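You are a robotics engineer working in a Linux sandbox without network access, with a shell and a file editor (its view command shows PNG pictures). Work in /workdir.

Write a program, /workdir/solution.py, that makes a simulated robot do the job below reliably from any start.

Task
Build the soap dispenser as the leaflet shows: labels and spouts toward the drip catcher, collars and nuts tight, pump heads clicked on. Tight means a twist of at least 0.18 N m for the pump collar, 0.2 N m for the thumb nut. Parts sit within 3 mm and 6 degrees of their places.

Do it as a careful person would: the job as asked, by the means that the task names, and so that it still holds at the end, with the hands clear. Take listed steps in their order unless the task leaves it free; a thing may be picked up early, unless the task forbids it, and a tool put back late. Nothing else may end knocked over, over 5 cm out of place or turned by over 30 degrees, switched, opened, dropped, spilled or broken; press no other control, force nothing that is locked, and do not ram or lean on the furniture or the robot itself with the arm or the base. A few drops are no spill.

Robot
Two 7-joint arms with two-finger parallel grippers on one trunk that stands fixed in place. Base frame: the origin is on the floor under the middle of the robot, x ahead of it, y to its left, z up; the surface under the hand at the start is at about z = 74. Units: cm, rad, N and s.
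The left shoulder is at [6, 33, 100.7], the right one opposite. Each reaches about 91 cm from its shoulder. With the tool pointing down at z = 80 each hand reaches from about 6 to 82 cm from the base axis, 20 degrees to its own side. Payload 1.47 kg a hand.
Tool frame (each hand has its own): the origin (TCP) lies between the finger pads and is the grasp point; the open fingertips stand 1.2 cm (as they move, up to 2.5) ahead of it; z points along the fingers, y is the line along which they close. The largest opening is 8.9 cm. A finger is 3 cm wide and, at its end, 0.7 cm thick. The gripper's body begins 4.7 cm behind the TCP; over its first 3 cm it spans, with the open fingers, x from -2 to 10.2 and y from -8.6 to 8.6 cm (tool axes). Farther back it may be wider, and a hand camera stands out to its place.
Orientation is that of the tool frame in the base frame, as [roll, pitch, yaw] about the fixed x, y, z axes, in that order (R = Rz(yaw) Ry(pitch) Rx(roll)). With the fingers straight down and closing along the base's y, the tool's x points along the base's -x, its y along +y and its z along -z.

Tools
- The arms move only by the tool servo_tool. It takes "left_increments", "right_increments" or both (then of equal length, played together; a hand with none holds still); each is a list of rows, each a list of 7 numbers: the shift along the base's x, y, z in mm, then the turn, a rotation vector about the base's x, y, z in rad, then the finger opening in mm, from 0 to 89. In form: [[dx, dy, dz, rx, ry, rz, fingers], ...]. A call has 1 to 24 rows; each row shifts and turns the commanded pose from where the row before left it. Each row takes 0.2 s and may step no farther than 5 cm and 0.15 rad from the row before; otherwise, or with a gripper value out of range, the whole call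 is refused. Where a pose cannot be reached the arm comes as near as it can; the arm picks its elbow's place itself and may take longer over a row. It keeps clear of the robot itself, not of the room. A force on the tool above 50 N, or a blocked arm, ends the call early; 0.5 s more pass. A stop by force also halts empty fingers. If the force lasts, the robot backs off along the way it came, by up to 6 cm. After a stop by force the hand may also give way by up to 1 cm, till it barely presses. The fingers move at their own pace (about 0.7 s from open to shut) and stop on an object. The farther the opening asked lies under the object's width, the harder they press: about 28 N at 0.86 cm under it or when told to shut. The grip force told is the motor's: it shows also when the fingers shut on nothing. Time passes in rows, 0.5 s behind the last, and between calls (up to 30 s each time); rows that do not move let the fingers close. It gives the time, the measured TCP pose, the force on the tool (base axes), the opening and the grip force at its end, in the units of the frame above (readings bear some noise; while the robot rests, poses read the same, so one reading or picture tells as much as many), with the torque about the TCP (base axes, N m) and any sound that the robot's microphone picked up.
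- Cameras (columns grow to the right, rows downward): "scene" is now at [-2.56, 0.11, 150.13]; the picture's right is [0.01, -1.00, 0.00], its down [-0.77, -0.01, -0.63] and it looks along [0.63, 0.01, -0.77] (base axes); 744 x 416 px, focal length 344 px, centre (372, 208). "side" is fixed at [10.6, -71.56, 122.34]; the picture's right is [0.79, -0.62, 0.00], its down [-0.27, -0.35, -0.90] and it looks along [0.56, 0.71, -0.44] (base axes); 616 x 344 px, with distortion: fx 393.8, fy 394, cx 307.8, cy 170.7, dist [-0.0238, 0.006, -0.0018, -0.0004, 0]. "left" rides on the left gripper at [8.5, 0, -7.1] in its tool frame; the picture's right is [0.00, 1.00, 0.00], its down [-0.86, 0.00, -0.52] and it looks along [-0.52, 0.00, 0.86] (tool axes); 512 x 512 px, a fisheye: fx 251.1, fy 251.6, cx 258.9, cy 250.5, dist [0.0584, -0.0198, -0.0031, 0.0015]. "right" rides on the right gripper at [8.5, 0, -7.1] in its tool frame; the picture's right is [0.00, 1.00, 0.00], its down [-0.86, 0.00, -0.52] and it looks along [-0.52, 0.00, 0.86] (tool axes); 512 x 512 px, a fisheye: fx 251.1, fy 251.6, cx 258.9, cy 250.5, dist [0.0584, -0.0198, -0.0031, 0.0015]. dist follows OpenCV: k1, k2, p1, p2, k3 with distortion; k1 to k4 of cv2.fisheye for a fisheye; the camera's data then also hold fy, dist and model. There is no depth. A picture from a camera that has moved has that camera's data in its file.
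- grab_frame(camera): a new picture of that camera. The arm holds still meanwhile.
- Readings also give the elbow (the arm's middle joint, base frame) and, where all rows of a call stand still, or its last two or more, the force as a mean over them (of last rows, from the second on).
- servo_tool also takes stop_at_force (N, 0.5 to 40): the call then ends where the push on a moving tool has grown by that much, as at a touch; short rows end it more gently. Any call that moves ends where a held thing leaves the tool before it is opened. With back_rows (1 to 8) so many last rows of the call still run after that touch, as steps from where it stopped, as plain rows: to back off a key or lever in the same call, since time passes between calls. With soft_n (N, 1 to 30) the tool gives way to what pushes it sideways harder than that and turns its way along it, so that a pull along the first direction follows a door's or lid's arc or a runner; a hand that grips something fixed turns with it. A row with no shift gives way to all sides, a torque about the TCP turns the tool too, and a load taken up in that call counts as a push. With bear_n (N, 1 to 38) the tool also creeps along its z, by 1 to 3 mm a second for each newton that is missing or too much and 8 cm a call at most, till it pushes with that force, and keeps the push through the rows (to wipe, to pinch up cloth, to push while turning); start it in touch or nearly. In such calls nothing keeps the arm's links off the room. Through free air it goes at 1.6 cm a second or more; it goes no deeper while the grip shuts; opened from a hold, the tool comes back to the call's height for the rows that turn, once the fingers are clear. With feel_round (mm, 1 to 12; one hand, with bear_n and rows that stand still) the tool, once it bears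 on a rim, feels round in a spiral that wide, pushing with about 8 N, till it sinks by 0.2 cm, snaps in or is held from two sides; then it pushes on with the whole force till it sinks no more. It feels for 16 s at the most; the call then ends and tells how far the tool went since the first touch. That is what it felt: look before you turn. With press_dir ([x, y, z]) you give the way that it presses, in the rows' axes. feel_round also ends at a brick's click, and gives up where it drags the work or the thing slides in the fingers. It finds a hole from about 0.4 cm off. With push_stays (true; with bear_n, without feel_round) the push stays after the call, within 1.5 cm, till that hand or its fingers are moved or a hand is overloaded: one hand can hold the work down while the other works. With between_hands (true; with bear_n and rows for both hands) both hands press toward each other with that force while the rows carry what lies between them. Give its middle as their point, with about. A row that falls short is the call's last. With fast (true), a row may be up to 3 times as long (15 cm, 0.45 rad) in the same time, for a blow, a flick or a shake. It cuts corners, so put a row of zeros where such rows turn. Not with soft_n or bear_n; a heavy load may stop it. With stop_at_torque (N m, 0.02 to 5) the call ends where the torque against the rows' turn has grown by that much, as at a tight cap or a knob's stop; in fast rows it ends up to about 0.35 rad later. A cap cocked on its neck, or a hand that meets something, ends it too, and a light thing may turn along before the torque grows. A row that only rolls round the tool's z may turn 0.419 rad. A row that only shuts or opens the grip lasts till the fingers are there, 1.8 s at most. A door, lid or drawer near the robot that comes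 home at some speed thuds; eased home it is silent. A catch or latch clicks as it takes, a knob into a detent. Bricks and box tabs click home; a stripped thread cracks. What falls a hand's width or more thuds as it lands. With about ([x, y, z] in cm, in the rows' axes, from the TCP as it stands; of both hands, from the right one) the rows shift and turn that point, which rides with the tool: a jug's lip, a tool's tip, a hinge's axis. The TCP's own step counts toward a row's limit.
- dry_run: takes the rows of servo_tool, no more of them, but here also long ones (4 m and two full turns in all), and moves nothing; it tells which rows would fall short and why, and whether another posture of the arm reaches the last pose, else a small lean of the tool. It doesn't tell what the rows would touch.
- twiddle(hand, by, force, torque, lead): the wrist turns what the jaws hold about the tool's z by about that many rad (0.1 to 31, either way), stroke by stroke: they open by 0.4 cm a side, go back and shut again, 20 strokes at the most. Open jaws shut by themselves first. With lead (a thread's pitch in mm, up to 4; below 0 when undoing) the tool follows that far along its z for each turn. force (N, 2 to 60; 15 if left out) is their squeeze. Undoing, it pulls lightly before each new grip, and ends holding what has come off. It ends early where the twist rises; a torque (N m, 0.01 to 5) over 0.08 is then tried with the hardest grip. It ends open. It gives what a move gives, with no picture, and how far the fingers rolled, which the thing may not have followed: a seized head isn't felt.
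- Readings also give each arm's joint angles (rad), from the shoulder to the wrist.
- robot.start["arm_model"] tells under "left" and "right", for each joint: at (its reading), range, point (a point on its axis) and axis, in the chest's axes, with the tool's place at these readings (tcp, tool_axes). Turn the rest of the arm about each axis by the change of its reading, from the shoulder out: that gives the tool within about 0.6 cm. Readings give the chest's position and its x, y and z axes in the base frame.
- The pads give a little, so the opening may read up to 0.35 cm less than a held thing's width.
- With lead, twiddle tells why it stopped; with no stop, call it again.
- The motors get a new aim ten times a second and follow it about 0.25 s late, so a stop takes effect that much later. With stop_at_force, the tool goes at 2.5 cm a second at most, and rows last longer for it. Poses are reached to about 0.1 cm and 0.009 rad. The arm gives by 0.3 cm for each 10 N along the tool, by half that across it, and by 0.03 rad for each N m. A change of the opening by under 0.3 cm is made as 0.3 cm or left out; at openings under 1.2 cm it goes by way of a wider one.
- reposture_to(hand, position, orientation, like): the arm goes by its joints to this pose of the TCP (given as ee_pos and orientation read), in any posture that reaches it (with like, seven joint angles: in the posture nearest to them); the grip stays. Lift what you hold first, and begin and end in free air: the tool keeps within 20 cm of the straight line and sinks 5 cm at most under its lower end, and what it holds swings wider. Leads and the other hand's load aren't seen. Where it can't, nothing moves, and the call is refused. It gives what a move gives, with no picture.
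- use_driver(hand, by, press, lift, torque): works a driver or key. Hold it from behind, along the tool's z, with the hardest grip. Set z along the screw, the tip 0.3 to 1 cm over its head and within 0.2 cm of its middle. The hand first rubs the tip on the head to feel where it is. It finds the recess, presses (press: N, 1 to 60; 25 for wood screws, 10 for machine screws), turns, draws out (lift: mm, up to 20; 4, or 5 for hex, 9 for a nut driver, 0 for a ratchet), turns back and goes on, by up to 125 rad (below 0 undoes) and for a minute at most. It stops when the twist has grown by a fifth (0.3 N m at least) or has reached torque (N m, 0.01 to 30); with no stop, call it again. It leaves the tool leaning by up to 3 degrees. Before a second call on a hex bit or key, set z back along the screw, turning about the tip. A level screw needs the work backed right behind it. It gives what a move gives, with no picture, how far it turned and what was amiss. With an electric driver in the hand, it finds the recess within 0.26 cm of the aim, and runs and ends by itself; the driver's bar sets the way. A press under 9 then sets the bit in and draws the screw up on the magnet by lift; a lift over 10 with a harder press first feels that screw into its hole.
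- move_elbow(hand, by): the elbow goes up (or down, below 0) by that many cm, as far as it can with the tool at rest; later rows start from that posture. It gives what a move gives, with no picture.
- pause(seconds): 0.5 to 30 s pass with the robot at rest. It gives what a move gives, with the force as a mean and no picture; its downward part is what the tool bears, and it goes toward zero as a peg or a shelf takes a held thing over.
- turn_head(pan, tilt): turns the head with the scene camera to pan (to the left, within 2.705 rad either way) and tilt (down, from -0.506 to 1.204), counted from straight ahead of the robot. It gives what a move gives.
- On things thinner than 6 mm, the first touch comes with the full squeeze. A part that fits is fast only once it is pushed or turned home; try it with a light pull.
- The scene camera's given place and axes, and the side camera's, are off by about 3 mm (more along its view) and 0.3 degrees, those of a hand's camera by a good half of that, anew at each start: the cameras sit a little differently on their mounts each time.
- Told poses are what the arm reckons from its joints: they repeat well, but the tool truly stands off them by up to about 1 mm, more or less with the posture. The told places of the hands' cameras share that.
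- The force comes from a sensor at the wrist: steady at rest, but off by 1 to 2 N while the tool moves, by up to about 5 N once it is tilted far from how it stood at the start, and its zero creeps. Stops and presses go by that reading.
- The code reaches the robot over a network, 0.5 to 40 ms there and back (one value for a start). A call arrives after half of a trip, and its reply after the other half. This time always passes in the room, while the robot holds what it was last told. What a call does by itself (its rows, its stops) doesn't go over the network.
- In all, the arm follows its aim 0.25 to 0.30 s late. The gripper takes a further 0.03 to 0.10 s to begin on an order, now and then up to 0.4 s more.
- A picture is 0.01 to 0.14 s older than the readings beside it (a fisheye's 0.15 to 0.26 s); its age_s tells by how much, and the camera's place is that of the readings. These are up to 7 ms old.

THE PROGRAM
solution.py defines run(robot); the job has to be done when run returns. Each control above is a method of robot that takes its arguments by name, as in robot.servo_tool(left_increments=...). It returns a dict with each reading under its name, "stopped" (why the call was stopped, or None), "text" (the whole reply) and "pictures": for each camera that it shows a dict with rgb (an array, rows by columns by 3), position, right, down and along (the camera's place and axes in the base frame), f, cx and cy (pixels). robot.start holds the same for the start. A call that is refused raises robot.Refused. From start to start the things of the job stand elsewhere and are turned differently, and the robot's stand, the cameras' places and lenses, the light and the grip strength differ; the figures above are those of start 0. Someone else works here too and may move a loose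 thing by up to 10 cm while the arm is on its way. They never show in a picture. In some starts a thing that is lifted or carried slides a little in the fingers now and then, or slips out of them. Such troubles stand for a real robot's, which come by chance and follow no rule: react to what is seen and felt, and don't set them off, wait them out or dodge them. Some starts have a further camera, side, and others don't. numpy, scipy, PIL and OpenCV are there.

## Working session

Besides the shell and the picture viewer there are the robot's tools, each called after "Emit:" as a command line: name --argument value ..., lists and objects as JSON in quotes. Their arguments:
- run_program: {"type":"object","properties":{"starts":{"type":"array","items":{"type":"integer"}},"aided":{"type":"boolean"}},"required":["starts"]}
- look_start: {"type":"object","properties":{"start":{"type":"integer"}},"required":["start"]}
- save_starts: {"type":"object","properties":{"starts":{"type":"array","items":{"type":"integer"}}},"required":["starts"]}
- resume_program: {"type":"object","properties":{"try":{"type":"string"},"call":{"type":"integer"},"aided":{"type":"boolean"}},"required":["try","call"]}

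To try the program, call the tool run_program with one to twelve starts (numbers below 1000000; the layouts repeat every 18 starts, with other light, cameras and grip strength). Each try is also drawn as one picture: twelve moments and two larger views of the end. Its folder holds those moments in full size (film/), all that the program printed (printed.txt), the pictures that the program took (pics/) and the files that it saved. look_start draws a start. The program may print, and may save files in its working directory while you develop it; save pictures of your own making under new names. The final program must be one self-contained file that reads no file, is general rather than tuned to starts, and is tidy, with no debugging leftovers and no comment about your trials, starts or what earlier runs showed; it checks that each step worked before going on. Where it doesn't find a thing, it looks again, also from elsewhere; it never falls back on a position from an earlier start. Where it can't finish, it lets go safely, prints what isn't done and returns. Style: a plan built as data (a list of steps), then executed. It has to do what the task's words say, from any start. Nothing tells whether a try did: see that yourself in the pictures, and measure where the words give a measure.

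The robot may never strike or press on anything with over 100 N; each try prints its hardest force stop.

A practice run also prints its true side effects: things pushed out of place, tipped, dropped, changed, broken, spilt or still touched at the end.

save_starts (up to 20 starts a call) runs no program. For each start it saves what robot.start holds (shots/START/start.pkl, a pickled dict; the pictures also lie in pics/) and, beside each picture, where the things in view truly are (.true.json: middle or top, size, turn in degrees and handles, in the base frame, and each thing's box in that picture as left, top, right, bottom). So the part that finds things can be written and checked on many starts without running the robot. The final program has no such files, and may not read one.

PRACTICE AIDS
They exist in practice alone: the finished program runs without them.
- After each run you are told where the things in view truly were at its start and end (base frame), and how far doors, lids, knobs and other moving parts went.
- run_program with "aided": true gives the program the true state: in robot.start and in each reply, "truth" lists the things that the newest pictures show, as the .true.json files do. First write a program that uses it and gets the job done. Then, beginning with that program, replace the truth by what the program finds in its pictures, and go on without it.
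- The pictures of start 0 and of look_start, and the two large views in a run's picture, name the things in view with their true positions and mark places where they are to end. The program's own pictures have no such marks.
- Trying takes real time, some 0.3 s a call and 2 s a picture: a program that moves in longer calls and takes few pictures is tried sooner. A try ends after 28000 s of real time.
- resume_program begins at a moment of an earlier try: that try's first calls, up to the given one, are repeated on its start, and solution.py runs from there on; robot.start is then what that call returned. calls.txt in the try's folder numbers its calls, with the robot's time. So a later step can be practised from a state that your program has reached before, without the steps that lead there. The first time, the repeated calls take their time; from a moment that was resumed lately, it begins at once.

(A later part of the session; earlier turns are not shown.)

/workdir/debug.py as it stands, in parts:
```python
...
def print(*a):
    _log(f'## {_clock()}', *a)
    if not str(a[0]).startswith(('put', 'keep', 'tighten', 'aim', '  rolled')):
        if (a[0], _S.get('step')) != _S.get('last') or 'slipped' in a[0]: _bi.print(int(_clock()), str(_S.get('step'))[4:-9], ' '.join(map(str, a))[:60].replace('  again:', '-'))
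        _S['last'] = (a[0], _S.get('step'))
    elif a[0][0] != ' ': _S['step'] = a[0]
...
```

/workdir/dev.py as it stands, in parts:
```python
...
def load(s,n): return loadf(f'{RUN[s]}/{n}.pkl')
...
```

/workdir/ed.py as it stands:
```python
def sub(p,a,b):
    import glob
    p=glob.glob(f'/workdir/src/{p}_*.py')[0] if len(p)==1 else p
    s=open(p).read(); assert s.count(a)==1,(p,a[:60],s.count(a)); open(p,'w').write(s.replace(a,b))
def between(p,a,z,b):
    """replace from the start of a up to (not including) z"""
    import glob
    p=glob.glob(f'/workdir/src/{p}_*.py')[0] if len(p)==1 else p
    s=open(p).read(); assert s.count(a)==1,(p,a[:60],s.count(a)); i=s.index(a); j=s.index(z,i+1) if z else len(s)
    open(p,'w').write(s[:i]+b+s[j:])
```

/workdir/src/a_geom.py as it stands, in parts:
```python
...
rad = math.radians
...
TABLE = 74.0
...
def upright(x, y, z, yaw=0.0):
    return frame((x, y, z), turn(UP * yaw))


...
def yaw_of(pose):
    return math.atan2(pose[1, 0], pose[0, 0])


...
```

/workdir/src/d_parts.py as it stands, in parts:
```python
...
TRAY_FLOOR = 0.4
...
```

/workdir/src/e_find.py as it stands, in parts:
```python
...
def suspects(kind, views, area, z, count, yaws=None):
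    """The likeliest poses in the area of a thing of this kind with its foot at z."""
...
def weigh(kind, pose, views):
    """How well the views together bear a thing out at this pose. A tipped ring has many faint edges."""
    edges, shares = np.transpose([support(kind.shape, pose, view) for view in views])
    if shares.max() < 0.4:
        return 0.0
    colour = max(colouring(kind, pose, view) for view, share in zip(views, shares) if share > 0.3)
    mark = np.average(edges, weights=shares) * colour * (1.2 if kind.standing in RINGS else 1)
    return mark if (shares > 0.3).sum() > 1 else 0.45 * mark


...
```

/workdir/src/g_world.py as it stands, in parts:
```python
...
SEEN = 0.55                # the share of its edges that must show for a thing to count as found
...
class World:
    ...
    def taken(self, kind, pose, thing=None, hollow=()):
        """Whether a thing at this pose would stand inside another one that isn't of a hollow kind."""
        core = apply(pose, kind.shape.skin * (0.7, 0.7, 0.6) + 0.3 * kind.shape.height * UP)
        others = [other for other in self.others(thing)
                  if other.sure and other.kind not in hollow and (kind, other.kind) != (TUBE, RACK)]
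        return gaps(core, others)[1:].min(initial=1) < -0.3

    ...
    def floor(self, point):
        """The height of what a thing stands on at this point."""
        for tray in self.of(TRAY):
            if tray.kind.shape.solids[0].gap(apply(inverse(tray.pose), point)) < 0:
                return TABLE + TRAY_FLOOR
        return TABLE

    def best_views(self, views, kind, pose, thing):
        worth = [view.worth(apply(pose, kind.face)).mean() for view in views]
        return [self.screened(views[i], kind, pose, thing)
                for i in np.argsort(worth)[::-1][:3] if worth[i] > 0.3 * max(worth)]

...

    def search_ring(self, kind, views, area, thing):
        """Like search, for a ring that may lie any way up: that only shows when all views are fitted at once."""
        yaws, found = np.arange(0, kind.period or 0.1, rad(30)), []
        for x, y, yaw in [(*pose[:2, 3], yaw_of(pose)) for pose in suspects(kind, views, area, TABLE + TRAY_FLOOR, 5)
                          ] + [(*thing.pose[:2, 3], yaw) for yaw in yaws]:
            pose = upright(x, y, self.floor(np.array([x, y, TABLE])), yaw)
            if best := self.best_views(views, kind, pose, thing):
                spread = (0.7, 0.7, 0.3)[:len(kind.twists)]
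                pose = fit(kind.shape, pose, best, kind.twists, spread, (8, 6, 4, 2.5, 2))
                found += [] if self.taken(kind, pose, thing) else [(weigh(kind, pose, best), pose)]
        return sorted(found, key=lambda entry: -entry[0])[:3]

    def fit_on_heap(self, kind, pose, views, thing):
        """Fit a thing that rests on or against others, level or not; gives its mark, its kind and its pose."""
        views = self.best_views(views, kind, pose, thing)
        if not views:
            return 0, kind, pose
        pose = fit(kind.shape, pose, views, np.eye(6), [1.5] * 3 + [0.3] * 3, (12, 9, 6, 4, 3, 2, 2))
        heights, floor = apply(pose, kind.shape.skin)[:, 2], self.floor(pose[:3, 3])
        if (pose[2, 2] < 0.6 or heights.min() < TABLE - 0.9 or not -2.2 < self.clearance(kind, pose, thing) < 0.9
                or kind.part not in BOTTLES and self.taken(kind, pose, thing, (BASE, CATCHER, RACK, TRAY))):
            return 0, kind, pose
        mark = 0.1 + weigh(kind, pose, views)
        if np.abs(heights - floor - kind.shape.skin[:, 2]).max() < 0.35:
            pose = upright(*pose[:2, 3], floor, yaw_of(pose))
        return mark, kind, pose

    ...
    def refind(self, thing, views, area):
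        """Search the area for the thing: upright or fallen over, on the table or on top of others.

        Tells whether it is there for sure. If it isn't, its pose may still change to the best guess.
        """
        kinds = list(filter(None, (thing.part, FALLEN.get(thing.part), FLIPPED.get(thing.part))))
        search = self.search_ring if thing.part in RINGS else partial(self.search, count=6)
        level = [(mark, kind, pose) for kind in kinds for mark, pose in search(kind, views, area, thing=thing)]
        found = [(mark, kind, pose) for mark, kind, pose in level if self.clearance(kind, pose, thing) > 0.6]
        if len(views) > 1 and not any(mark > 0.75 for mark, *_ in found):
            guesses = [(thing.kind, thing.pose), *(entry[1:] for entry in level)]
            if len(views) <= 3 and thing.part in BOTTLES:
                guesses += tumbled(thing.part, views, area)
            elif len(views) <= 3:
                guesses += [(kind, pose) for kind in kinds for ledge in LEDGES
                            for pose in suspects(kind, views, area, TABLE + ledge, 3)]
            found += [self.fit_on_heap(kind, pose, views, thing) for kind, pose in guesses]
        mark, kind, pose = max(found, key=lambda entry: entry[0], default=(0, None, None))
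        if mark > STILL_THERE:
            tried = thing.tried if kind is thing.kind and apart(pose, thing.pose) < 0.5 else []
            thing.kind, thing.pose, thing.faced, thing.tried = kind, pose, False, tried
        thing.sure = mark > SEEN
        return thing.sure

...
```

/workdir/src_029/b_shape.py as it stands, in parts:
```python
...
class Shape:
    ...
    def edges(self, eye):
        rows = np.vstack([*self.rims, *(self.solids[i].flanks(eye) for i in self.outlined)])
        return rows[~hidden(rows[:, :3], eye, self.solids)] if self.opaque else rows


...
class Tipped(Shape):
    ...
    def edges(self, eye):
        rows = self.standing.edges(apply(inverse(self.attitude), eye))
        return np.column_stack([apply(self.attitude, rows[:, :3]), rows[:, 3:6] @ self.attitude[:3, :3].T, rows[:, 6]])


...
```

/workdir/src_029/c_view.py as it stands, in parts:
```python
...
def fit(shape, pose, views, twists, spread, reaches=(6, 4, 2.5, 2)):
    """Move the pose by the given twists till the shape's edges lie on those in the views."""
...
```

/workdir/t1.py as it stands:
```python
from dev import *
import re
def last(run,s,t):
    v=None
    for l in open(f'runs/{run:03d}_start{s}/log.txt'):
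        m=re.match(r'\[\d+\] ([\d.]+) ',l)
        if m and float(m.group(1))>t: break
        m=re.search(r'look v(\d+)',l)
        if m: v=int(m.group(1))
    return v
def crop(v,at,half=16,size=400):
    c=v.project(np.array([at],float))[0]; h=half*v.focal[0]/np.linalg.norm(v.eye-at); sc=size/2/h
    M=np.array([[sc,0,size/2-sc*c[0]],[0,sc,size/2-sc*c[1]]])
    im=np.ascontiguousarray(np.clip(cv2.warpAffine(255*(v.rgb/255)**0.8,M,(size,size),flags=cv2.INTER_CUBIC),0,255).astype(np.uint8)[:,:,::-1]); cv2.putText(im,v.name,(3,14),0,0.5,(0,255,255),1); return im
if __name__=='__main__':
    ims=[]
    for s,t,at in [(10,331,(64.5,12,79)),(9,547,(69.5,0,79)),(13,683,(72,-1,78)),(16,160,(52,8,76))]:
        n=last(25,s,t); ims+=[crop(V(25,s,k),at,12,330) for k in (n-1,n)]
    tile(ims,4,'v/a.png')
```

```bash
cd /workdir && cat src/j_job.py src/k_main.py
```

```text
# ---------------------------------------------------------------- doing the work

@dataclass(frozen=True)
class Place:
    """Where a part's foot first comes to rest, in the frame of the dispenser's base."""
    name: str
    kind: Kind
    x: float
    y: float
    z: float
    on: "Place" = None         # the part it goes onto, if not the base
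    sink: float = 0.0          # how much lower it sits once screwed or clicked home
    lead: float = 0.0          # its thread's pitch
    torque: float = 0.0
    push: float = 0.0


@dataclass
class Hold:
    """A thing in a hand."""
    arm: Arm
    thing: Thing
    handling: Handling
    pose: np.ndarray           # in the tool frame
    origin: np.ndarray         # where it was picked up
    clear: float               # the height of the tool at which the thing is free to move sideways


STOCK = (("shampoo", SHAMPOO, 1), ("conditioner", CONDITIONER, 1), ("body wash", BODY_WASH, 1),
         ("lock bar", BAR, 1), ("drip catcher", CATCHER, 1), ("pump tube", TUBE, 3),
         ("thumb nut", NUT, 2), ("pump head", HEAD, 3), ("pump collar", COLLAR, 3))
STATIONS = (("left", 68, 34), ("left", 44, 12), ("right", 60, -30), ("right", 68, -2))
MORE_STATIONS = (("right", 42, -10), ("right", 45, -45), ("right", 75, -35),
                 ("left", 76, 12), ("left", 76, 48), ("left", 46, 46))
PARKED = {hand: tool_pose((42, 46 * SIDE[hand], 106, 0, rad(15), 0)) for hand in HANDS}
ATTEMPTS = 16


class Builder:
    def __init__(self, robot):
        self.robot, self.world = robot, World()
        readings = {key: value for key, value in robot.start.items() if key != "pictures"}
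        self.arms = {hand: Arm(robot, hand, readings) for hand in HANDS}
        self.active = self.hold = self.base = None
        self.built = {}

    # ---- getting about

    def go(self, arm, goal, backs=(0, 10)):
        skin, things = hand_skin(round(max(arm.opening, arm.width), 1)), self.world.things
        if self.hold:
            skin = np.vstack([skin, apply(self.hold.pose, self.hold.thing.kind.shape.skin)])
            things = self.world.others(self.hold.thing)
        end = tool_state(goal, easy_heading(arm.hand, goal[:3, 3]))
        states = route(arm.hand, arm.state, end, skin, things, backs)
        if states is None:
            raise Setback("no clear way there")
        arm.follow(states, 3.0 if self.hold else 4.0)

    def unwind(self, arm):
        """Get out of a twisted posture. An arm with a joint at its end may only rise while drawing back."""
        for backs in ((0, 10), (10, 15)):
            with suppress(FellShort):
                self.go(arm, PARKED[arm.hand], backs)
                break
        if arm.pose[2, 3] > TABLE + 28:
            arm.unwind(PARKED[arm.hand])

    def travel(self, arm, goal):
        try:
            self.go(arm, goal)
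        except FellShort:
            self.unwind(arm)
            self.go(arm, goal)

    def approach(self, arm, goal):
        """Travel there, so as to arrive in a plain posture."""
        self.travel(arm, goal)
        if arm.wound_up:
            self.unwind(arm)
            self.travel(arm, goal)

    def park(self, arm):
        arm.opening = WIDE_OPEN if arm.aim[2, 3] > 95 else arm.opening
        self.travel(arm, PARKED[arm.hand])

    def use(self, hand):
        arm = self.arms[hand]
        if self.active not in (None, arm):
            self.park(self.active)
        self.active = arm
        if arm.wound_up:
            self.unwind(arm)
        return arm

    def nearer_hand(self, point):
        return min(HANDS, key=lambda hand: np.linalg.norm(point[:2] - SHOULDER[hand][:2])
                   - (8 if self.arms[hand] is self.active else 0))

    def has_room(self, pose):
        return gaps(apply(pose, hand_skin(WIDE_OPEN)), self.world.things).min() >= 2

    # ---- looking

    def look_from(self, hand, pose):
        arm = self.use(hand)
        with suppress(FellShort):
            self.travel(arm, pose)
        if arm.opening < WIDE_OPEN:
            arm.grip(WIDE_OPEN)
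        return arm.look()

    def peek(self, eye, hand=None, swing=0.0):
        """A picture from as near to this point as the hand gets with room to spare."""
        hand = hand or self.nearer_hand(eye)
        reach = np.linalg.norm(eye[:2] - SHOULDER[hand][:2])
        lean = 0.0 if swing else np.interp(reach, (35, 60, 80), np.radians((12, 26, 32)))
        pose = tool_pose((0, 0, 0, outward(hand, eye) + swing, lean, 0))
        pose = in_reach(hand, shifted(pose, eye - pose[:3, :3] @ CAMERA))
        while not self.has_room(pose):
            pose = in_reach(hand, shifted(pose, (-1, 0, 1)))
        return self.look_from(hand, pose)

    def look_round(self, stations):
        return [(hand, self.peek(np.array([x, y, 114.0]), hand)) for hand, x, y in stations]

    def survey(self):
        """Find the base, true up the hands' cameras on it, and find all the parts."""
        for arm in self.arms.values():
            self.park(arm)
        self.robot.turn_head(pan=0.05, tilt=0.88)
        scene = View(self.robot.grab_frame(camera="scene")["pictures"]["scene"])
        seen = [(hand, arm.look()) for hand, arm in self.arms.items()] + self.look_round(STATIONS)
        world, stations = self.world, list(MORE_STATIONS)

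        def discover(name, kind, count, area=BENCH, yaws=None):
            while not world.discover(name, kind, count, [scene, *(view for _, view in seen)], area, yaws):
                if not stations:
                    return False
                seen.extend(self.look_round([stations.pop(0) for _ in range(3)]))
            return True

        facing_robot = np.radians(np.arange(-45, 45.1, 1.5))
        if not discover("base", BASE, 1, yaws=facing_robot):
            raise Setback("the base isn't to be seen")
        self.base = world.of(BASE)[0]
        discover("leaflet", LEAFLET, 1, around(shifted(self.base.pose, (22, 0, 0)), 22), facing_robot)
        close = [(hand, self.peek(apply(self.base.pose, (-3.5, 0, height)) + out * heading(
                     outward(hand, self.base.pose[:3, 3]) + swing), hand, swing))
                 for hand in ("right", "left")
                 for swing, out, height in ((0, 0, 30), (rad(-75), 0, 26), (rad(75), 0, 26))]
        self.base.pose, mounts = calibrate(self.base.pose, close)
        seen += close
        for hand, view in seen:
            self.arms[hand].mount = mounts[hand]
            view.remount(mounts[hand])
        discover("tray", TRAY, 1)
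        for name, kind, count in STOCK:
            if kind in SMALL and world.of(TRAY):
                world.discover(name, kind, count, [view for _, view in seen], around(world.of(TRAY)[0].pose, 15))
            if not discover(name, kind, count):
                raise Setback(f"a {name} isn't to be seen")
        first, last = max(((a.pose, b.pose) for a in world.of(TUBE) for b in world.of(TUBE)), key=lambda p: apart(*p))
        middle, row = (first + last)[:3, 3] / 2, (first - last)[:3, 3]
        world.things.append(Thing("rack", RACK, upright(*middle[:2], TABLE, bearing(row) + math.pi / 2), False))
        for kind in BOTTLES:
            world.read_label(world.of(kind)[0], [scene, *(view for _, view in seen)])

    def seek(self, thing):
        """Look for a thing that isn't where it was: round that place, round the best guess, then everywhere."""
        last_known, views = thing.pose, []
        for half in (24, 10):
            guess = thing.pose
            views += [self.peek(np.array([*guess[:2, 3] + offset, TABLE + 32]))
                      for offset in ((6, 0), (-8, 12), (-8, -12))]
            found = self.world.refind(thing, views[-3:], around(guess, half))
            if found and (not thing.heaped or apart(thing.pose, guess) < 8):
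                return
            if thing.pose is guess:
                break
        views += [view for _, view in self.look_round(STATIONS + MORE_STATIONS)]
        if not self.world.refind(thing, views, BENCH):
            thing.pose = last_known
            raise Setback(f"the {thing.name} isn't to be seen")

    def find_again(self, thing):
        """Seek a thing. Which way up a ring lies only shows from close by and aslant."""
        self.seek(thing)
        if thing.part in RINGS:
            hand, spot = self.nearer_hand(thing.pose[:3, 3]), thing.pose[:3, 3]
            views = [self.peek(spot + 9 * heading(outward(hand, spot) + swing) + 14 * UP, hand, swing)
                     for swing in np.radians((-90, 10, 90))]
            if not self.world.refind(thing, views, around(thing.pose, 4)):
                raise Setback(f"it isn't plain how the {thing.name} lies")

    def find_label(self, thing):
        """Look at a bottle from one side after another; tells whether it is plain where its label is."""
        middle, options = thing.pose[:3, 3] + 5 * UP, []
        for way in np.radians(np.arange(0, 360, 22.5)):
            eye = middle + 17 * heading(yaw_of(thing.pose) + way) + 21 * UP
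            sides = self.world.sides_in_sight(thing, eye)
            for hand in HANDS:
                cost, pose = viewpoint(hand, eye, middle)
                if cost < 8 and self.has_room(pose):
                    options.append((sides, cost, hand, pose))
        views, wanted = [], np.array([1.5, 1, 1, 1])
        while options and len(views) < 6:
            gains = [sides @ wanted - 0.15 * cost + 0.2 * (self.arms[hand] is self.active)
                     for sides, cost, hand, _ in options]
            sides, _, hand, pose = options.pop(np.argmax(gains))
            views.append(self.look_from(hand, pose))
            if self.world.missing(thing, views[-1]):
                thing.sure = False
                raise Setback(f"the {thing.name} has been moved")
            if self.world.read_label(thing, views):
                return True
            wanted = wanted * (1 - 0.8 * sides)
            wanted /= wanted.max()
        return False

    def confirm(self, thing, view):
        """Make sure that a thing stands where it was put, looking twice more if need be."""
        for dx, dy in ((-6, 0), (-3, 7), (None, None)):
            mark, _, pose = self.world.check(thing, view)
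            if mark > STILL_THERE and apart(pose, thing.pose) < 0.8:
                return pose
            if dx is not None:
                view = self.peek(thing.pose[:3, 3] + (dx, dy, thing.kind.shape.height + 17))
        thing.sure = False
        raise Setback(f"the {thing.name} didn't stay where it was put")

    # ---- picking up and setting down

    def grasp(self, thing, leg):
        arm, handling, planned = self.use(leg.hand), leg.handling, thing.pose
        rough, way = handling.rough or thing.pose[2, 2] < 0.99, way_out(planned @ leg.grasp)
        thing.tried.append(leg)
        arm.opening = handling.opening
        self.approach(arm, shifted(planned @ leg.grasp, HOVER * way))
        view = arm.look()
        self.world.pin(thing, view)
        self.world.watch(view, thing)
        expected, tool = thing.pose, thing.pose @ leg.grasp
        if (not thing.sure or apart(expected, planned) > 1 or turn_between(expected, planned)[2] ** 2 > 0.03
                or np.isinf(crowding(tool, HOVER, handling.opening, self.world.others(thing)))):
            raise Setback("things have moved")

        def require(fine, trouble):
            thing.sure = fine
            if not fine:
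                raise Setback(trouble)

        def shows_within(distance):
            return rough or (self.world.pin(thing, arm.look(), 0.01) and apart(thing.pose, expected) < distance)

        arm.glide(shifted(tool, (HOVER - 1) * way))
        require(arm.lower(tool, 6) < 0.35, "the fingers met something on the way down")
        require(shows_within(0.5), "it has been moved")
        arm.grip(0)
        require(abs(arm.width - handling.width) < 0.25 + 0.1 * handling.width * rough, "the fingers didn't shut on it")
        require(shows_within(0.8), "it doesn't sit right in the fingers")
        self.hold = Hold(arm, thing, handling, inverse(arm.pose) @ thing.pose, thing.pose, tool[2, 3] + HOVER)

    def pick(self, thing, leg):
        self.grasp(thing, leg)
        self.hold.arm.rise(HOVER, pace=1.5)
        self.hold.pose = self.hold.pose @ leg.handling.sag(leg.grasp)

    def follow_slide(self, view):
        """Take note if the held thing has slid down in the fingers; gives by how much."""
        hold = self.hold
        slide = sinking(hold.thing.kind, view.tool @ hold.pose, view)
        slide *= slide > 0.25
        hold.thing.pose = shifted(view.tool @ hold.pose, -slide * UP)
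        hold.pose = inverse(view.tool) @ hold.thing.pose
        return slide

    def stand_off(self, entry):
        """A pose near the entry from which the camera sees the seat past the held thing."""
        hold, handling = self.hold, self.hold.handling
        skin = np.vstack([hand_skin(handling.width), apply(hold.pose, hold.thing.kind.shape.skin)])
        back = -handling.standoff * heading(tool_state(entry, 0)[3])
        for shift in (back, back + 2 * UP, back / 2, back + 5 * UP):
            pose = shifted(entry, shift)
            if (np.isfinite(strain(hold.arm.hand, pose))
                    and gaps(apply(pose, skin), self.world.others(hold.thing)).min() > 1):
                return pose
        return entry

    def feel_for_seat(self, tool, spread):
        """Search round a spot where the held thing has come to rest too high; gives how high it ends."""
        arm, thing = self.hold.arm, self.hold.thing
        if not thing.part.period:
            arm.press(8, 3, feel_round=3)
            return arm.lower(shifted(arm.pose, (tool - arm.pose)[2, 3] * UP), 4, 0.3)
        for way in np.radians((0, 180, 90, 270, 45, 225, 135, 315)):
            spot, over = shifted(tool, spread * heading(yaw_of(self.base.pose) + way)), (arm.pose - tool)[2, 3]
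            arm.play([shifted(arm.pose, 0.6 * UP)] + 3 * [shifted(spot, (over + 0.6) * UP)], stop_at_force=5)
            over = arm.lower(spot, 5, 0.9)
            if over <= self.hold.handling.slack:
                break
        return over

    def set_down(self, goal, height, bed=None):
        """Bring the held thing down from this height onto its goal, which lies on the bed if one is given."""
        hold, arm = self.hold, self.hold.arm
        slack, beyond = (hold.handling.slack, 0.9) if bed else (1.3, 1.5)
        for spread in (0.17, 0.32):
            self.travel(arm, self.stand_off(shifted(goal @ inverse(hold.pose), height * UP)))
            view = arm.look()
            self.follow_slide(view)
            tool = (self.world.shift_of(bed, view) if bed else np.eye(4)) @ goal @ inverse(hold.pose)
            self.travel(arm, shifted(tool, height * UP))
            hold.clear = tool[2, 3] + height
            over = arm.lower(tool, 5, beyond)
            if slack < over < slack + 1.2:
                slide = self.follow_slide(arm.look())
                over, tool = over - slide, shifted(tool, slide * UP)
            if over > slack and bed:
                over = self.feel_for_seat(tool, spread)
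            if 0.3 - beyond < over <= slack:
                return
            arm.rise(height - over)
        raise Setback(f"the {hold.thing.name} doesn't go down to its seat")

    def let_go(self, pose):
        """Open the hand, lift it clear and see that the thing stays at the pose."""
        arm, thing, opening = self.hold.arm, self.hold.thing, self.hold.handling.opening
        self.hold = None
        thing.settle(pose)
        arm.grip(opening)
        self.back_off(arm)
        if thing.sure:
            thing.pose = self.confirm(thing, arm.look())

    def back_off(self, arm):
        arm.glide(shifted(arm.aim, 2 * UP), leaned_out(arm.hand, shifted(arm.aim, HOVER * UP)), pace=2)

    def move_aside(self, thing, leg):
        self.pick(thing, leg)
        self.set_down(leg.goal, 4)
        thing.tried = []
        self.let_go(leg.goal)

    def recover(self, setback):
        """Leave the hand empty and clear, ready for another go."""
        hold, arm = self.hold, self.active
        if hold and isinstance(setback, Dropped):
            self.hold, hold.thing.sure = None, False
            hold.thing.pose = upright(*(arm.pose @ hold.pose)[:2, 3], TABLE)
        elif hold and not arm.pull(max(0.5, hold.clear - arm.pose[2, 3]), 8):
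            self.set_down(hold.origin, HOVER)
            self.let_go(hold.origin)
            return
        elif hold:
            self.hold, hold.thing.sure = None, False
        if arm and arm.opening == 0:
            arm.grip(arm.width + 1.5)
        if arm and gaps(apply(arm.aim, hand_skin(round(arm.opening, 1))), self.world.things).min() < 2:
            self.back_off(arm)

    def persist(self, action):
        """Repeat the action till it says that it is done, recovering from each setback."""
        setback = None
        for _ in range(ATTEMPTS):
            try:
                if setback:
                    self.recover(setback)
                setback = None
                if action():
                    return
            except Setback as error:
                print(f"  again: {error}")
                setback = error
        raise setback or Setback("too many attempts")

    # ---- the steps

    def goal(self, place):
        return self.base.pose @ upright(place.x, place.y, place.z)

    def loose_parts(self, kind):
        """The parts of this kind that are still to be built in, with all loose things found again."""
        for thing in self.world.things:
            if thing.loose and not thing.sure:
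                self.find_again(thing)
        parts = [thing for thing in self.world.of(kind) if thing.loose]
        for thing in parts:
            if thing.kind in BOTTLES and not thing.faced and not self.find_label(thing):
                leg = Planner(thing, self.world.others(thing)).aside()
                if leg:
                    self.move_aside(thing, leg)
                raise Setback(f"the label of the {thing.name} wasn't to be seen")
        return parts

    def make_room(self, thing, goal):
        """Set a loose thing aside, if the loose things are what keeps the hands off this one or off its goal."""
        def distance(other):
            return min(apart(other.pose, thing.pose), apart(other.pose, goal)) - other.radius - thing.radius

        def possible_without(gone):
            return Planner(thing, [other for other in others if other not in gone]).toward(goal)

        others = sorted(self.world.others(thing), key=distance)
        near = [other for other in others if other.loose and distance(other) < 10]
        if possible_without(near):
            for other in sorted(near, key=lambda other: not possible_without([other])):
                leg = Planner(other, self.world.others(other), avoid=thing).aside()
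                if leg:
                    return self.move_aside(other, leg)
        thing.sure = False
        raise Setback(f"no hand gets at the {thing.name}")

    def keep_in_reach(self, place, earlier):
        """Set a part aside now if the earlier places, once filled, would shut it in."""
        thing, goal = self.loose_parts(place.kind)[0], self.goal(place)
        then = [other for other in self.world.others(thing) if other.kind not in {p.kind for p in earlier}]
        if Planner(thing, then + [Thing(p.name, p.kind, self.goal(p)) for p in earlier]).toward(goal):
            return True
        leg = Planner(thing, self.world.others(thing)).aside()
        if leg:
            self.move_aside(thing, leg)
        else:
            self.make_room(thing, goal)
        return False

    def put(self, place):
        """Move a part one leg toward its place; tells whether it is there."""
        goal, parts = self.goal(place), self.loose_parts(place.kind)
        legs = [(leg, thing) for thing in parts if (leg := Planner(thing, self.world.others(thing)).toward(goal))]
        if not legs:
            self.make_room(parts[0], goal)
            return False
        leg, thing = min(legs, key=lambda option: option[0].cost)
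        if not leg.last:
            self.move_aside(thing, leg)
            return False
        self.pick(thing, leg)
        self.set_down(leg.goal, leg.handling.entry, self.built.get(place.on, self.base))
        if place.push:
            self.click_on(place)
        sunk = -place.sink * UP * bool(place.push)
        self.let_go(shifted(leg.goal, sunk))
        if thing.kind in BOTTLES:
            thing.faced = False
            if not self.find_label(thing) or abs(wrap(yaw_of(thing.pose) - yaw_of(goal))) > rad(45):
                raise Setback(f"the label of the {thing.name} doesn't face the drip catcher")
        thing.pose = upright(*goal[:3, 3] + sunk, yaw_of(thing.pose))
        thing.loose, self.built[place] = False, thing
        return True

    def recheck(self, place):
        """See that a part which lies loosely in its seat hasn't been jolted out of it, else put it back."""
        if place not in self.built:
            self.put(place)
            return False
        thing, goal = self.built[place], self.goal(place)
        for offset in ((-8, 0, 22), (-6, 7, 22)):
            mark, _, pose = self.world.check(thing, self.peek(goal[:3, 3] + offset))
            if mark > SEEN and apart(pose, goal) < 0.35:
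                return True
        del self.built[place]
        thing.loose, thing.sure = True, False
        raise Setback(f"the {place.name} has left its seat")

    def aim_spout(self, place):
        """Turn a clicked-on head till its spout points at the drip catcher."""
        thing, goal = self.built[place], shifted(self.goal(place), -place.sink * UP)
        if abs(wrap(yaw_of(thing.pose) - yaw_of(goal))) < rad(3):
            return True
        leg = Planner(thing, self.world.others(thing)).direct(goal[None])
        if not leg:
            raise Setback(f"no hand gets at the {place.name}")
        self.grasp(thing, leg)
        self.hold.arm.glide(upright(*thing.pose[:3, 3], yaw_of(goal)) @ inverse(self.hold.pose), pace=0.5)
        self.let_go(goal)
        return False

    def click_on(self, place):
        arm, home = self.hold.arm, self.goal(place)[2, 3] - place.sink
        for force in (place.push, place.push + 6):
            arm.press(force)
            if "snap" in arm.heard or "click" in arm.heard or (arm.pose @ self.hold.pose)[2, 3] < home + 0.1:
                return
        raise Setback(f"the {place.name} doesn't click on")

    def tighten(self, place):
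        """Screw down a part that rests on its thread, till the twist asked for."""
        thing, opening = self.built[place], HANDLING[place.kind].opening
        needed = 2 * math.pi * place.sink / place.lead
        hand = min(HANDS, key=lambda hand: from_above(hand, thing, 0)[2, 2] - 1e-5 * (self.arms[hand] is self.active))
        arm, yaw = self.use(hand), outward(hand, thing.pose[:3, 3])
        arm.opening = opening
        self.approach(arm, from_above(hand, thing, yaw, HOVER))
        thing.pose = self.confirm(thing, arm.look())
        arm, arm.opening = self.use(hand), opening
        self.travel(arm, from_above(hand, thing, yaw, 4))
        if arm.lower(from_above(hand, thing, yaw), 6) > 0.35:
            raise Setback("the fingers met something on the way down")

        def screw(by, **options):
            rolled, why = arm.twiddle(by=by, lead=math.copysign(10 * place.lead, by), **options)
            thing.screwed = max(0.0, thing.screwed + math.copysign(rolled, by))
            thing.pose[2, 3] = self.goal(place)[2, 3] - place.sink * min(1.0, thing.screwed / needed)
            return why

        spell = 4.2 if arm.aim[2, 2] > -math.cos(rad(1.2)) else 15      # a leaning hand drifts off the axis
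        for _ in range(math.ceil(2 * needed / spell)):
            why = screw(spell, torque=place.torque)
            if why:
                break
            arm.glide(from_above(hand, thing, arm.state[3]), pace=0.5)
        if "torque" not in why:
            raise Setback(f"the {place.name} doesn't come tight: {why or 'it turns freely'}")
        if thing.screwed < 0.75 * needed:
            screw(-min(thing.screwed + 1, 30))
            arm.opening = 0
            arm.lower(from_above(hand, thing, arm.state[3]), 3)
            raise Setback(f"the {place.name} went on askew")
        self.back_off(arm)
        thing.pose = shifted(self.goal(place), -place.sink * UP)
        self.confirm(thing, arm.look())
        return True

    def stand_clear(self):
        """Put down what is held, as well as can be, and take both hands away."""
        for action in (lambda: self.recover(Setback()), lambda: self.active and self.park(self.active)):
            try:
                action()
            except (Setback, self.robot.Refused) as error:
                print(f"  while clearing: {error}")
                if self.hold:
                    arm, self.hold = self.hold.arm, None
                    arm.lower(shifted(arm.aim, (TABLE + 2 - arm.aim[2, 3]) * UP), 4)
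                    arm.grip(arm.width + 1.5)
                    self.back_off(arm)


# ---------------------------------------------------------------- the plan

@dataclass(frozen=True)
class Step:
    title: str
    action: object
    arguments: tuple


def make_plan():
    """The leaflet's steps in their order. The base, its first, already stands on the table."""
    rows = (("shampoo", SHAMPOO, PITCH), ("conditioner", CONDITIONER, 0.0), ("body wash", BODY_WASH, -PITCH))
    catcher = Place("drip catcher", CATCHER, WELL_X, 0, POCKET_FLOOR)
    bottles = [Place(f"{name} bottle", kind, 0, y, POCKET_FLOOR) for name, kind, y in rows]
    tubes = [Place(f"{name} tube", TUBE, 0, y, 2.7, bottle) for (name, _, y), bottle in zip(rows, bottles)]
    collars = [Place(f"{name} collar", COLLAR, 0, y, 11.6, tube, sink=0.6, lead=0.3, torque=0.25)
               for (name, _, y), tube in zip(rows, tubes)]
    bar = Place("lock bar", BAR, 0, 0, 10.55)
    nuts = [Place(f"{side} thumb nut", NUT, 0, SIDE[side] * POST_Y, 12.0, sink=0.6, lead=0.1, torque=0.28)
            for side in ("right", "left")]
    heads = [Place(f"{name} head", HEAD, 0, y, 15.5, tube, sink=0.55, push=22)
             for (name, _, y), tube in zip(rows, tubes)]
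    places = [catcher, *bottles, *tubes, *collars, bar, *nuts, *heads]

    plan = [Step(f"keep the {place.name} in reach", Builder.keep_in_reach, (place, places[:places.index(place)]))
            for place in (bar, *bottles[1:])]
    for place in places:
        plan.append(Step(f"put the {place.name} in place", Builder.put, (place,)))
        if place.push:
            plan.append(Step(f"aim the spout of the {place.name}", Builder.aim_spout, (place,)))
        if place.torque:
            plan.append(Step(f"tighten the {place.name}", Builder.tighten, (place,)))
        if place is bottles[-1]:
            plan.append(Step(f"see that the {catcher.name} is still seated", Builder.recheck, (catcher,)))
    return plan


def run(robot):
    builder, plan, done = Builder(robot), make_plan(), 0
    try:
        builder.survey()
        for step in plan:
            print(step.title)
            builder.persist(lambda: step.action(builder, *step.arguments))
            done += 1
    except (Setback, robot.Refused) as error:
        print(f"Stopped: {error}")
    builder.stand_clear()
    print("The dispenser is built." if done == len(plan) else
          "Not done: " + "; ".join(step.title for step in plan[done:]))
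```

```bash
cd /workdir && cat > ringan.py <<'E'
from ringset import *
D=pickle.load(open('ringdump.pkl','rb'))
for c,close,t,tk,rows in D:
    at=np.array(t['centre'])
    f=lambda r:f"{r[0][0]} {r[2]:4} {r[1]:.2f} d{math.dist(at[:2],r[3][:2,3]):.1f} z{r[3][2,3]-74:.1f} t{math.degrees(math.acos(min(1,r[3][2,2]))):.0f} c{r[4]:.1f}"
    lev=[r for r in rows if r[0]=='level' and r[4]>0.6]
    found=lev if any(r[1]>0.75 for r in lev) else lev+[r for r in rows if r[0]=='heap']
    if not found: print(c,'none'); continue
    b=max(found,key=lambda r:r[1])
    isg=lambda r: math.dist(at[:2],r[3][:2,3])<0.8 and (r[2]==tk or not close)
    if not isg(b) or b[1]<0.55:
        g=[r for r in rows if isg(r)]
        gl=[r for r in g if r[0]=='level']; gh=[r for r in g if r[0]=='heap']
        print(c[1],c[2][0],c[3][-3:],'C' if close else 'F',tk,t['tilt'],'| got',f(b),'| true',*(f(max(x,key=lambda r:r[1])) for x in (gl,gh) if x))
E
python ringan.py 2>&1 | tail -30 | cut -c1-220
```

```text
0 199 lar F side 90 | got h up   0.34 d8.0 z-0.2 t18 c-0.3 | true
11 29 lar C ? 155 | got h flip 0.82 d0.5 z1.2 t28 c-0.1 | true
11 38 lar C up 0 | got h side 0.65 d3.5 z-0.4 t17 c-0.3 | true l up   0.63 d0.2 z0.4 t0 c2.6
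11 91 lar C ? 146 | got h flip 0.76 d0.6 z0.9 t38 c-0.1 | true
11 195 nut F side 90 | got h side 0.71 d15.3 z1.3 t1 c-0.5 | true l side 0.64 d0.1 z0.0 t0 c3.0 h side 0.64 d0.5 z-0.4 t14 c-0.1
11 246 lar C flip 180 | got h side 0.75 d4.9 z0.5 t19 c-0.3 | true l flip 0.59 d0.1 z0.0 t0 c3.0
11 249 lar F flip 180 | got h flip 0.81 d5.9 z0.7 t41 c-0.2 | true l flip 0.71 d0.2 z0.0 t0 c3.0
14 80 lar C flip 180 | got h side 0.56 d22.9 z1.1 t34 c-1.5 | true
4 47 lar C up 0 | got h side 0.63 d7.5 z0.4 t36 c-0.2 | true l up   0.59 d0.1 z0.0 t0 c3.0
4 75 lar F flip 180 | got h side 0.89 d14.3 z3.1 t31 c0.4 | true l flip 0.74 d0.1 z0.0 t0 c3.0
4 81 lar C flip 180 | got h side 0.63 d14.0 z2.1 t7 c0.3 | true
5 39 lar F side 90 | got h flip 0.57 d19.0 z1.1 t50 c-0.3 | true
5 157 lar C side 90 | got h side 0.68 d3.2 z0.4 t18 c-0.3 | true l side 0.24 d0.7 z0.4 t0 c0.3
8 44 lar F ? 42 | got h up   0.44 d20.7 z2.0 t6 c-0.3 | true
8 147 lar C ? 42 | got h side 0.86 d6.0 z-0.2 t19 c-0.3 | true
```

```bash
cd /workdir && cat > ringan2.py <<'E'
from ringset import *
D=pickle.load(open('ringdump.pkl','rb'))
def test(skip,pen,sidepen,show=False):
    n=0;wrong=0
    for c,close,t,tk,rows in D:
        at=np.array(t['centre'])
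        f=lambda r:f"{r[0][0]} {r[2]:4} {r[1]:.2f} d{math.dist(at[:2],r[3][:2,3]):.1f} z{r[3][2,3]-74:.1f} t{math.degrees(math.acos(min(1,r[3][2,2]))):.0f} c{r[4]:.1f}"
        lev=[r for r in rows if r[0]=='level' and r[4]>0.6]
        heap=[(r[0],(r[1]-0.1)/(1.2 if r[2]!='up' and sidepen else 1)+pen,*r[2:]) for r in rows if r[0]=='heap']
        found=lev if any(r[1]>skip for r in lev) else lev+heap
        b=max(found,key=lambda r:r[1])
        isg=math.dist(at[:2],b[3][:2,3])<0.8 and (b[2]==tk or not close or tk=='?')
        n+=isg and b[1]>0.55; wrong+=(not isg) and b[1]>0.55
        if show and not(isg and b[1]>0.55): print(c[1],c[2][0],c[3][-3:],'C' if close else 'F',tk,t['tilt'],'| got',f(b))
    print(skip,pen,sidepen,'good',n,'wrong',wrong,'of',len(D))
for skip in (0.75,0.55):
    for pen in (0.1,0.05,0,-0.05):
        for sp in (0,1): test(skip,pen,sp)
test(0.55,0.05,1,True)
import collections
m=[max([r[1] for r in rows if r[0]=='level' and r[4]>0.6 and math.dist(t['centre'][:2],r[3][:2,3])>0.8] or [0]) for c,close,t,tk,rows in D]
print(np.sort(m)[-10:].round(2))
print([(c[1],c[2][0],c[3][-3:],tk,round(max(r[1] for r in rows if math.dist(t['centre'][:2],r[3][:2,3])<0.8 and r[0]=='heap'),2)) for c,close,t,tk,rows in D if not any(r[0]=='level' and r[4]>0.6 and r[1]>0.55 and math.dist(t['centre'][:2],r[3][:2,3])<0.8 for r in rows) and any(math.dist(t['centre'][:2],r[3][:2,3])<0.8 and r[0]=='heap' for r in rows)])
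E
python ringan2.py 2>&1 | tail -40 | cut -c1-900
```

```text
0.75 0.1 0 good 86 wrong 11 of 99
0.75 0.1 1 good 89 wrong 5 of 99
0.75 0.05 0 good 88 wrong 7 of 99
0.75 0.05 1 good 90 wrong 3 of 99
0.75 0 0 good 90 wrong 4 of 99
0.75 0 1 good 89 wrong 1 of 99
0.75 -0.05 0 good 91 wrong 2 of 99
0.75 -0.05 1 good 90 wrong 0 of 99
0.55 0.1 0 good 92 wrong 5 of 99
0.55 0.1 1 good 93 wrong 1 of 99
0.55 0.05 0 good 92 wrong 3 of 99
0.55 0.05 1 good 93 wrong 0 of 99
0.55 0 0 good 92 wrong 2 of 99
0.55 0 1 good 90 wrong 0 of 99
0.55 -0.05 0 good 92 wrong 1 of 99
0.55 -0.05 1 good 90 wrong 0 of 99
0 199 lar F side 90 | got h up   0.29 d8.0 z-0.2 t18 c-0.3
14 80 lar C flip 180 | got h side 0.43 d22.9 z1.1 t34 c-1.5
4 81 lar C flip 180 | got h side 0.49 d14.0 z2.1 t7 c0.3
5 39 lar F side 90 | got h up   0.50 d19.5 z0.8 t45 c-0.3
5 157 lar C side 90 | got h side 0.53 d3.2 z0.4 t18 c-0.3
8 44 lar F ? 42 | got h up   0.39 d20.7 z2.0 t6 c-0.3
0.55 0.05 1 good 93 wrong 0 of 99
[0.27 0.27 0.28 0.28 0.29 0.29 0.29 0.32 0.32 0.44]
[(11, 26, 'lar', '?', np.float64(0.97)), (11, 29, 'lar', '?', np.float64(0.82)), (11, 88, 'lar', '?', np.float64(0.82)), (11, 91, 'lar', '?', np.float64(0.76)), (4, 26, 'lar', 'up', np.float64(0.94)), (4, 29, 'lar', 'up', np.float64(0.74)), (4, 53, 'nut', 'side', np.float64(0.76)), (4, 56, 'nut', 'side', np.float64(0.7)), (5, 157, 'lar', 'side', np.float64(0.49)), (8, 147, 'lar', '?', np.float64(0.78))]
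```

```bash
cd /workdir && cat ed.py && python - <<'E'
from ed import *
sub('e','''    """How well the views together bear a thing out at this pose. A tipped ring has many faint edges."""''','''    """How well the views together bear a thing out at this pose."""''')
sub('e','''    mark = np.average(edges, weights=shares) * colour * (1.2 if kind.standing in RINGS else 1)
    return mark if (shares > 0.3).sum() > 1 else 0.45 * mark''','''    return np.average(edges, weights=shares) * colour * (1 if (shares > 0.3).sum() > 1 else 0.45)''')
between('g','    def search_ring','    def fit_on_heap','''    def search_ring(self, kind, views, area, thing):
        """Like search, for a ring that may lie any way up: that only shows when all views are fitted at once."""
        guesses = [(*pose[:2, 3], yaw_of(pose)) for pose in suspects(kind, views, area, TABLE + TRAY_FLOOR, 5)]
        guesses += [(*thing.pose[:2, 3], yaw) for yaw in np.arange(0, kind.period or 0.1, rad(30))]
        found, bonus = [], 1.2 if kind.standing else 1         # a tipped ring has many faint edges
        for x, y, yaw in guesses:
            pose = upright(x, y, self.floor(np.array([x, y, TABLE])), yaw)
            if best := self.best_views(views, kind, pose, thing):
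                spread = (0.7, 0.7, 0.3)[:len(kind.twists)]
                pose = fit(kind.shape, pose, best, kind.twists, spread, (8, 6, 4, 2.5, 2))
                found += [] if self.taken(kind, pose, thing) else [(bonus * weigh(kind, pose, best), pose)]
        return sorted(found, key=lambda entry: -entry[0])[:3]

''')
sub('g','''        mark = 0.1 + weigh(kind, pose, views)''','''        mark = weigh(kind, pose, views) + (0.05 if kind.part in RINGS else 0.1)''')
sub('g','''        search = self.search_ring if thing.part in RINGS else partial(self.search, count=6)
''','''        search, plain = (self.search_ring, SEEN) if thing.part in RINGS else (partial(self.search, count=6), 0.75)
''')
sub('g','not any(mark > 0.75 for mark','not any(mark > plain for mark')
E
grep -n "def fit_on_heap" -B3 src/g_world.py | cut -c1-140; ./build.sh d drop5.py; cat drop5.py; cat drop3.py
```

```text
def sub(p,a,b):
    import glob
    p=glob.glob(f'/workdir/src/{p}_*.py')[0] if len(p)==1 else p
    s=open(p).read(); assert s.count(a)==1,(p,a[:60],s.count(a)); open(p,'w').write(s.replace(a,b))
def between(p,a,z,b):
    """replace from the start of a up to (not including) z"""
    import glob
    p=glob.glob(f'/workdir/src/{p}_*.py')[0] if len(p)==1 else p
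    s=open(p).read(); assert s.count(a)==1,(p,a[:60],s.count(a)); i=s.index(a); j=s.index(z,i+1) if z else len(s)
    open(p,'w').write(s[:i]+b+s[j:])
124-                found += [] if self.taken(kind, pose, thing) else [(bonus * weigh(kind, pose, best), pose)]
125-        return sorted(found, key=lambda entry: -entry[0])[:3]
126-
127:    def fit_on_heap(self, kind, pose, views, thing):
2240 solution.py
_DONE = {}
def _test(b, place, n):
    kind = place.kind; parts = b.loose_parts(kind); goal = b.goal(place)
    bad = [t for t in parts if t.kind is not kind or t.heaped]
    if bad:
        leg = Planner(bad[0], b.world.others(bad[0])).toward(goal)
        if not leg: print('  NO PLAN', _KN[bad[0].kind]); bad[0].loose = False; return True
        _bi.print('   ', _KN[bad[0].kind][:4], 'roll' if leg.handling.last_lean else 'move', end=''); b.move_aside(bad[0], leg); return False
    if _DONE.get((kind, n)):
        th = _DONE[kind, n]; _bi.print('  -> up', _true(th)[-5:]); return True
    rng = np.random.default_rng(int(abs(b.active.aim[0, 3] + b.base.pose[1, 3]) * 1000) + n)
    thing = parts[n % len(parts)]; leg = Planner(thing, b.world.others(thing)).aside(); b.pick(thing, leg); arm = b.hold.arm
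    spots = Planner(thing, b.world.others(thing)).free_spots()[0]; spots = [s for s in spots if abs(s[1, 3] - 22 * SIDE[arm.hand]) < 30]
    at = spots[rng.integers(len(spots))][:3, 3] if n % 3 else thing.pose[:3, 3]
    b.travel(arm, tool_pose((*at[:2], TABLE + rng.uniform(9, 17), outward(arm.hand, at) + rng.uniform(-1, 1), rng.uniform(0.3, 0.9), rng.uniform(-0.3, 0.3))))
    d = rng.normal(0, 6, 2).tolist()
    arm.note(b.robot.servo_tool(**{arm.hand + '_increments': [d + [3, 0, 0, 0, 0.0]] * 2 + [d + [3, 0, 0, 0, 50.0]] * 3 + [[0] * 6 + [50.0]] * 2})); arm.aim = arm.pose; arm.opening = 5
    _DONE[kind, n] = thing; raise Dropped('test drop')
_mp0 = make_plan
def make_plan():
    places = {s.arguments[0].kind: s.arguments[0] for s in _mp0()}
    return [Step(f'put {_KN[k]} {n} in place', _test, (places[k], n)) for n in range(3) for k in (NUT, COLLAR)]
_DONE = {}; _sd0 = Builder.set_down
def _sd(b, goal, height, bed=None):
    arm, thing = b.hold.arm, b.hold.thing; key = _S['step']; rng = np.random.default_rng(int(abs(arm.aim[0, 3]) * 1000))
    if bed is None or _DONE.get(key, 0) >= 1: return _sd0(b, goal, height, bed)
    _DONE[key] = _DONE.get(key, 0) + 1
    entry = shifted(goal @ inverse(b.hold.pose), height * UP); off = b.stand_off(entry); poses = []
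    arm.play = lambda p, **k: poses.extend(p); aim = arm.aim
    b.go(arm, off); del arm.play; arm.aim = aim
    poses = poses[:-2] + [blend(off, entry, s) for s in (0.15, 0.4, 0.65, 0.85, 1, 1)]
    k = int(rng.integers(max(1, len(poses) - 14), len(poses))); arm.play(poses[:max(0, k - 10)])
    batch = poses[max(0, k - 10):k + 3]; first = k - max(0, k - 10) - 1
    rows = [[*map(float, 10 * (new[:3, 3] - old[:3, 3])), *map(float, turn_between(new, old)), 0.0 if i < first else min(89, 10 * arm.width + 15)] for i, (old, new) in enumerate(zip([arm.aim, *batch], batch))]
    rows += [[0] * 6 + rows[-1][6:]] * 2
    arm.note(b.robot.servo_tool(**{arm.hand + '_increments': rows})); arm.aim = arm.pose; arm.opening = rows[-1][6] / 10
    arm.rise(3); raise Dropped(f'test drop {k - len(poses)}')
Builder.set_down = _sd
_mp0 = make_plan
def make_plan(): return [s for s in _mp0() if s.arguments[0].kind in BOTTLES + (CATCHER, BAR)]
```

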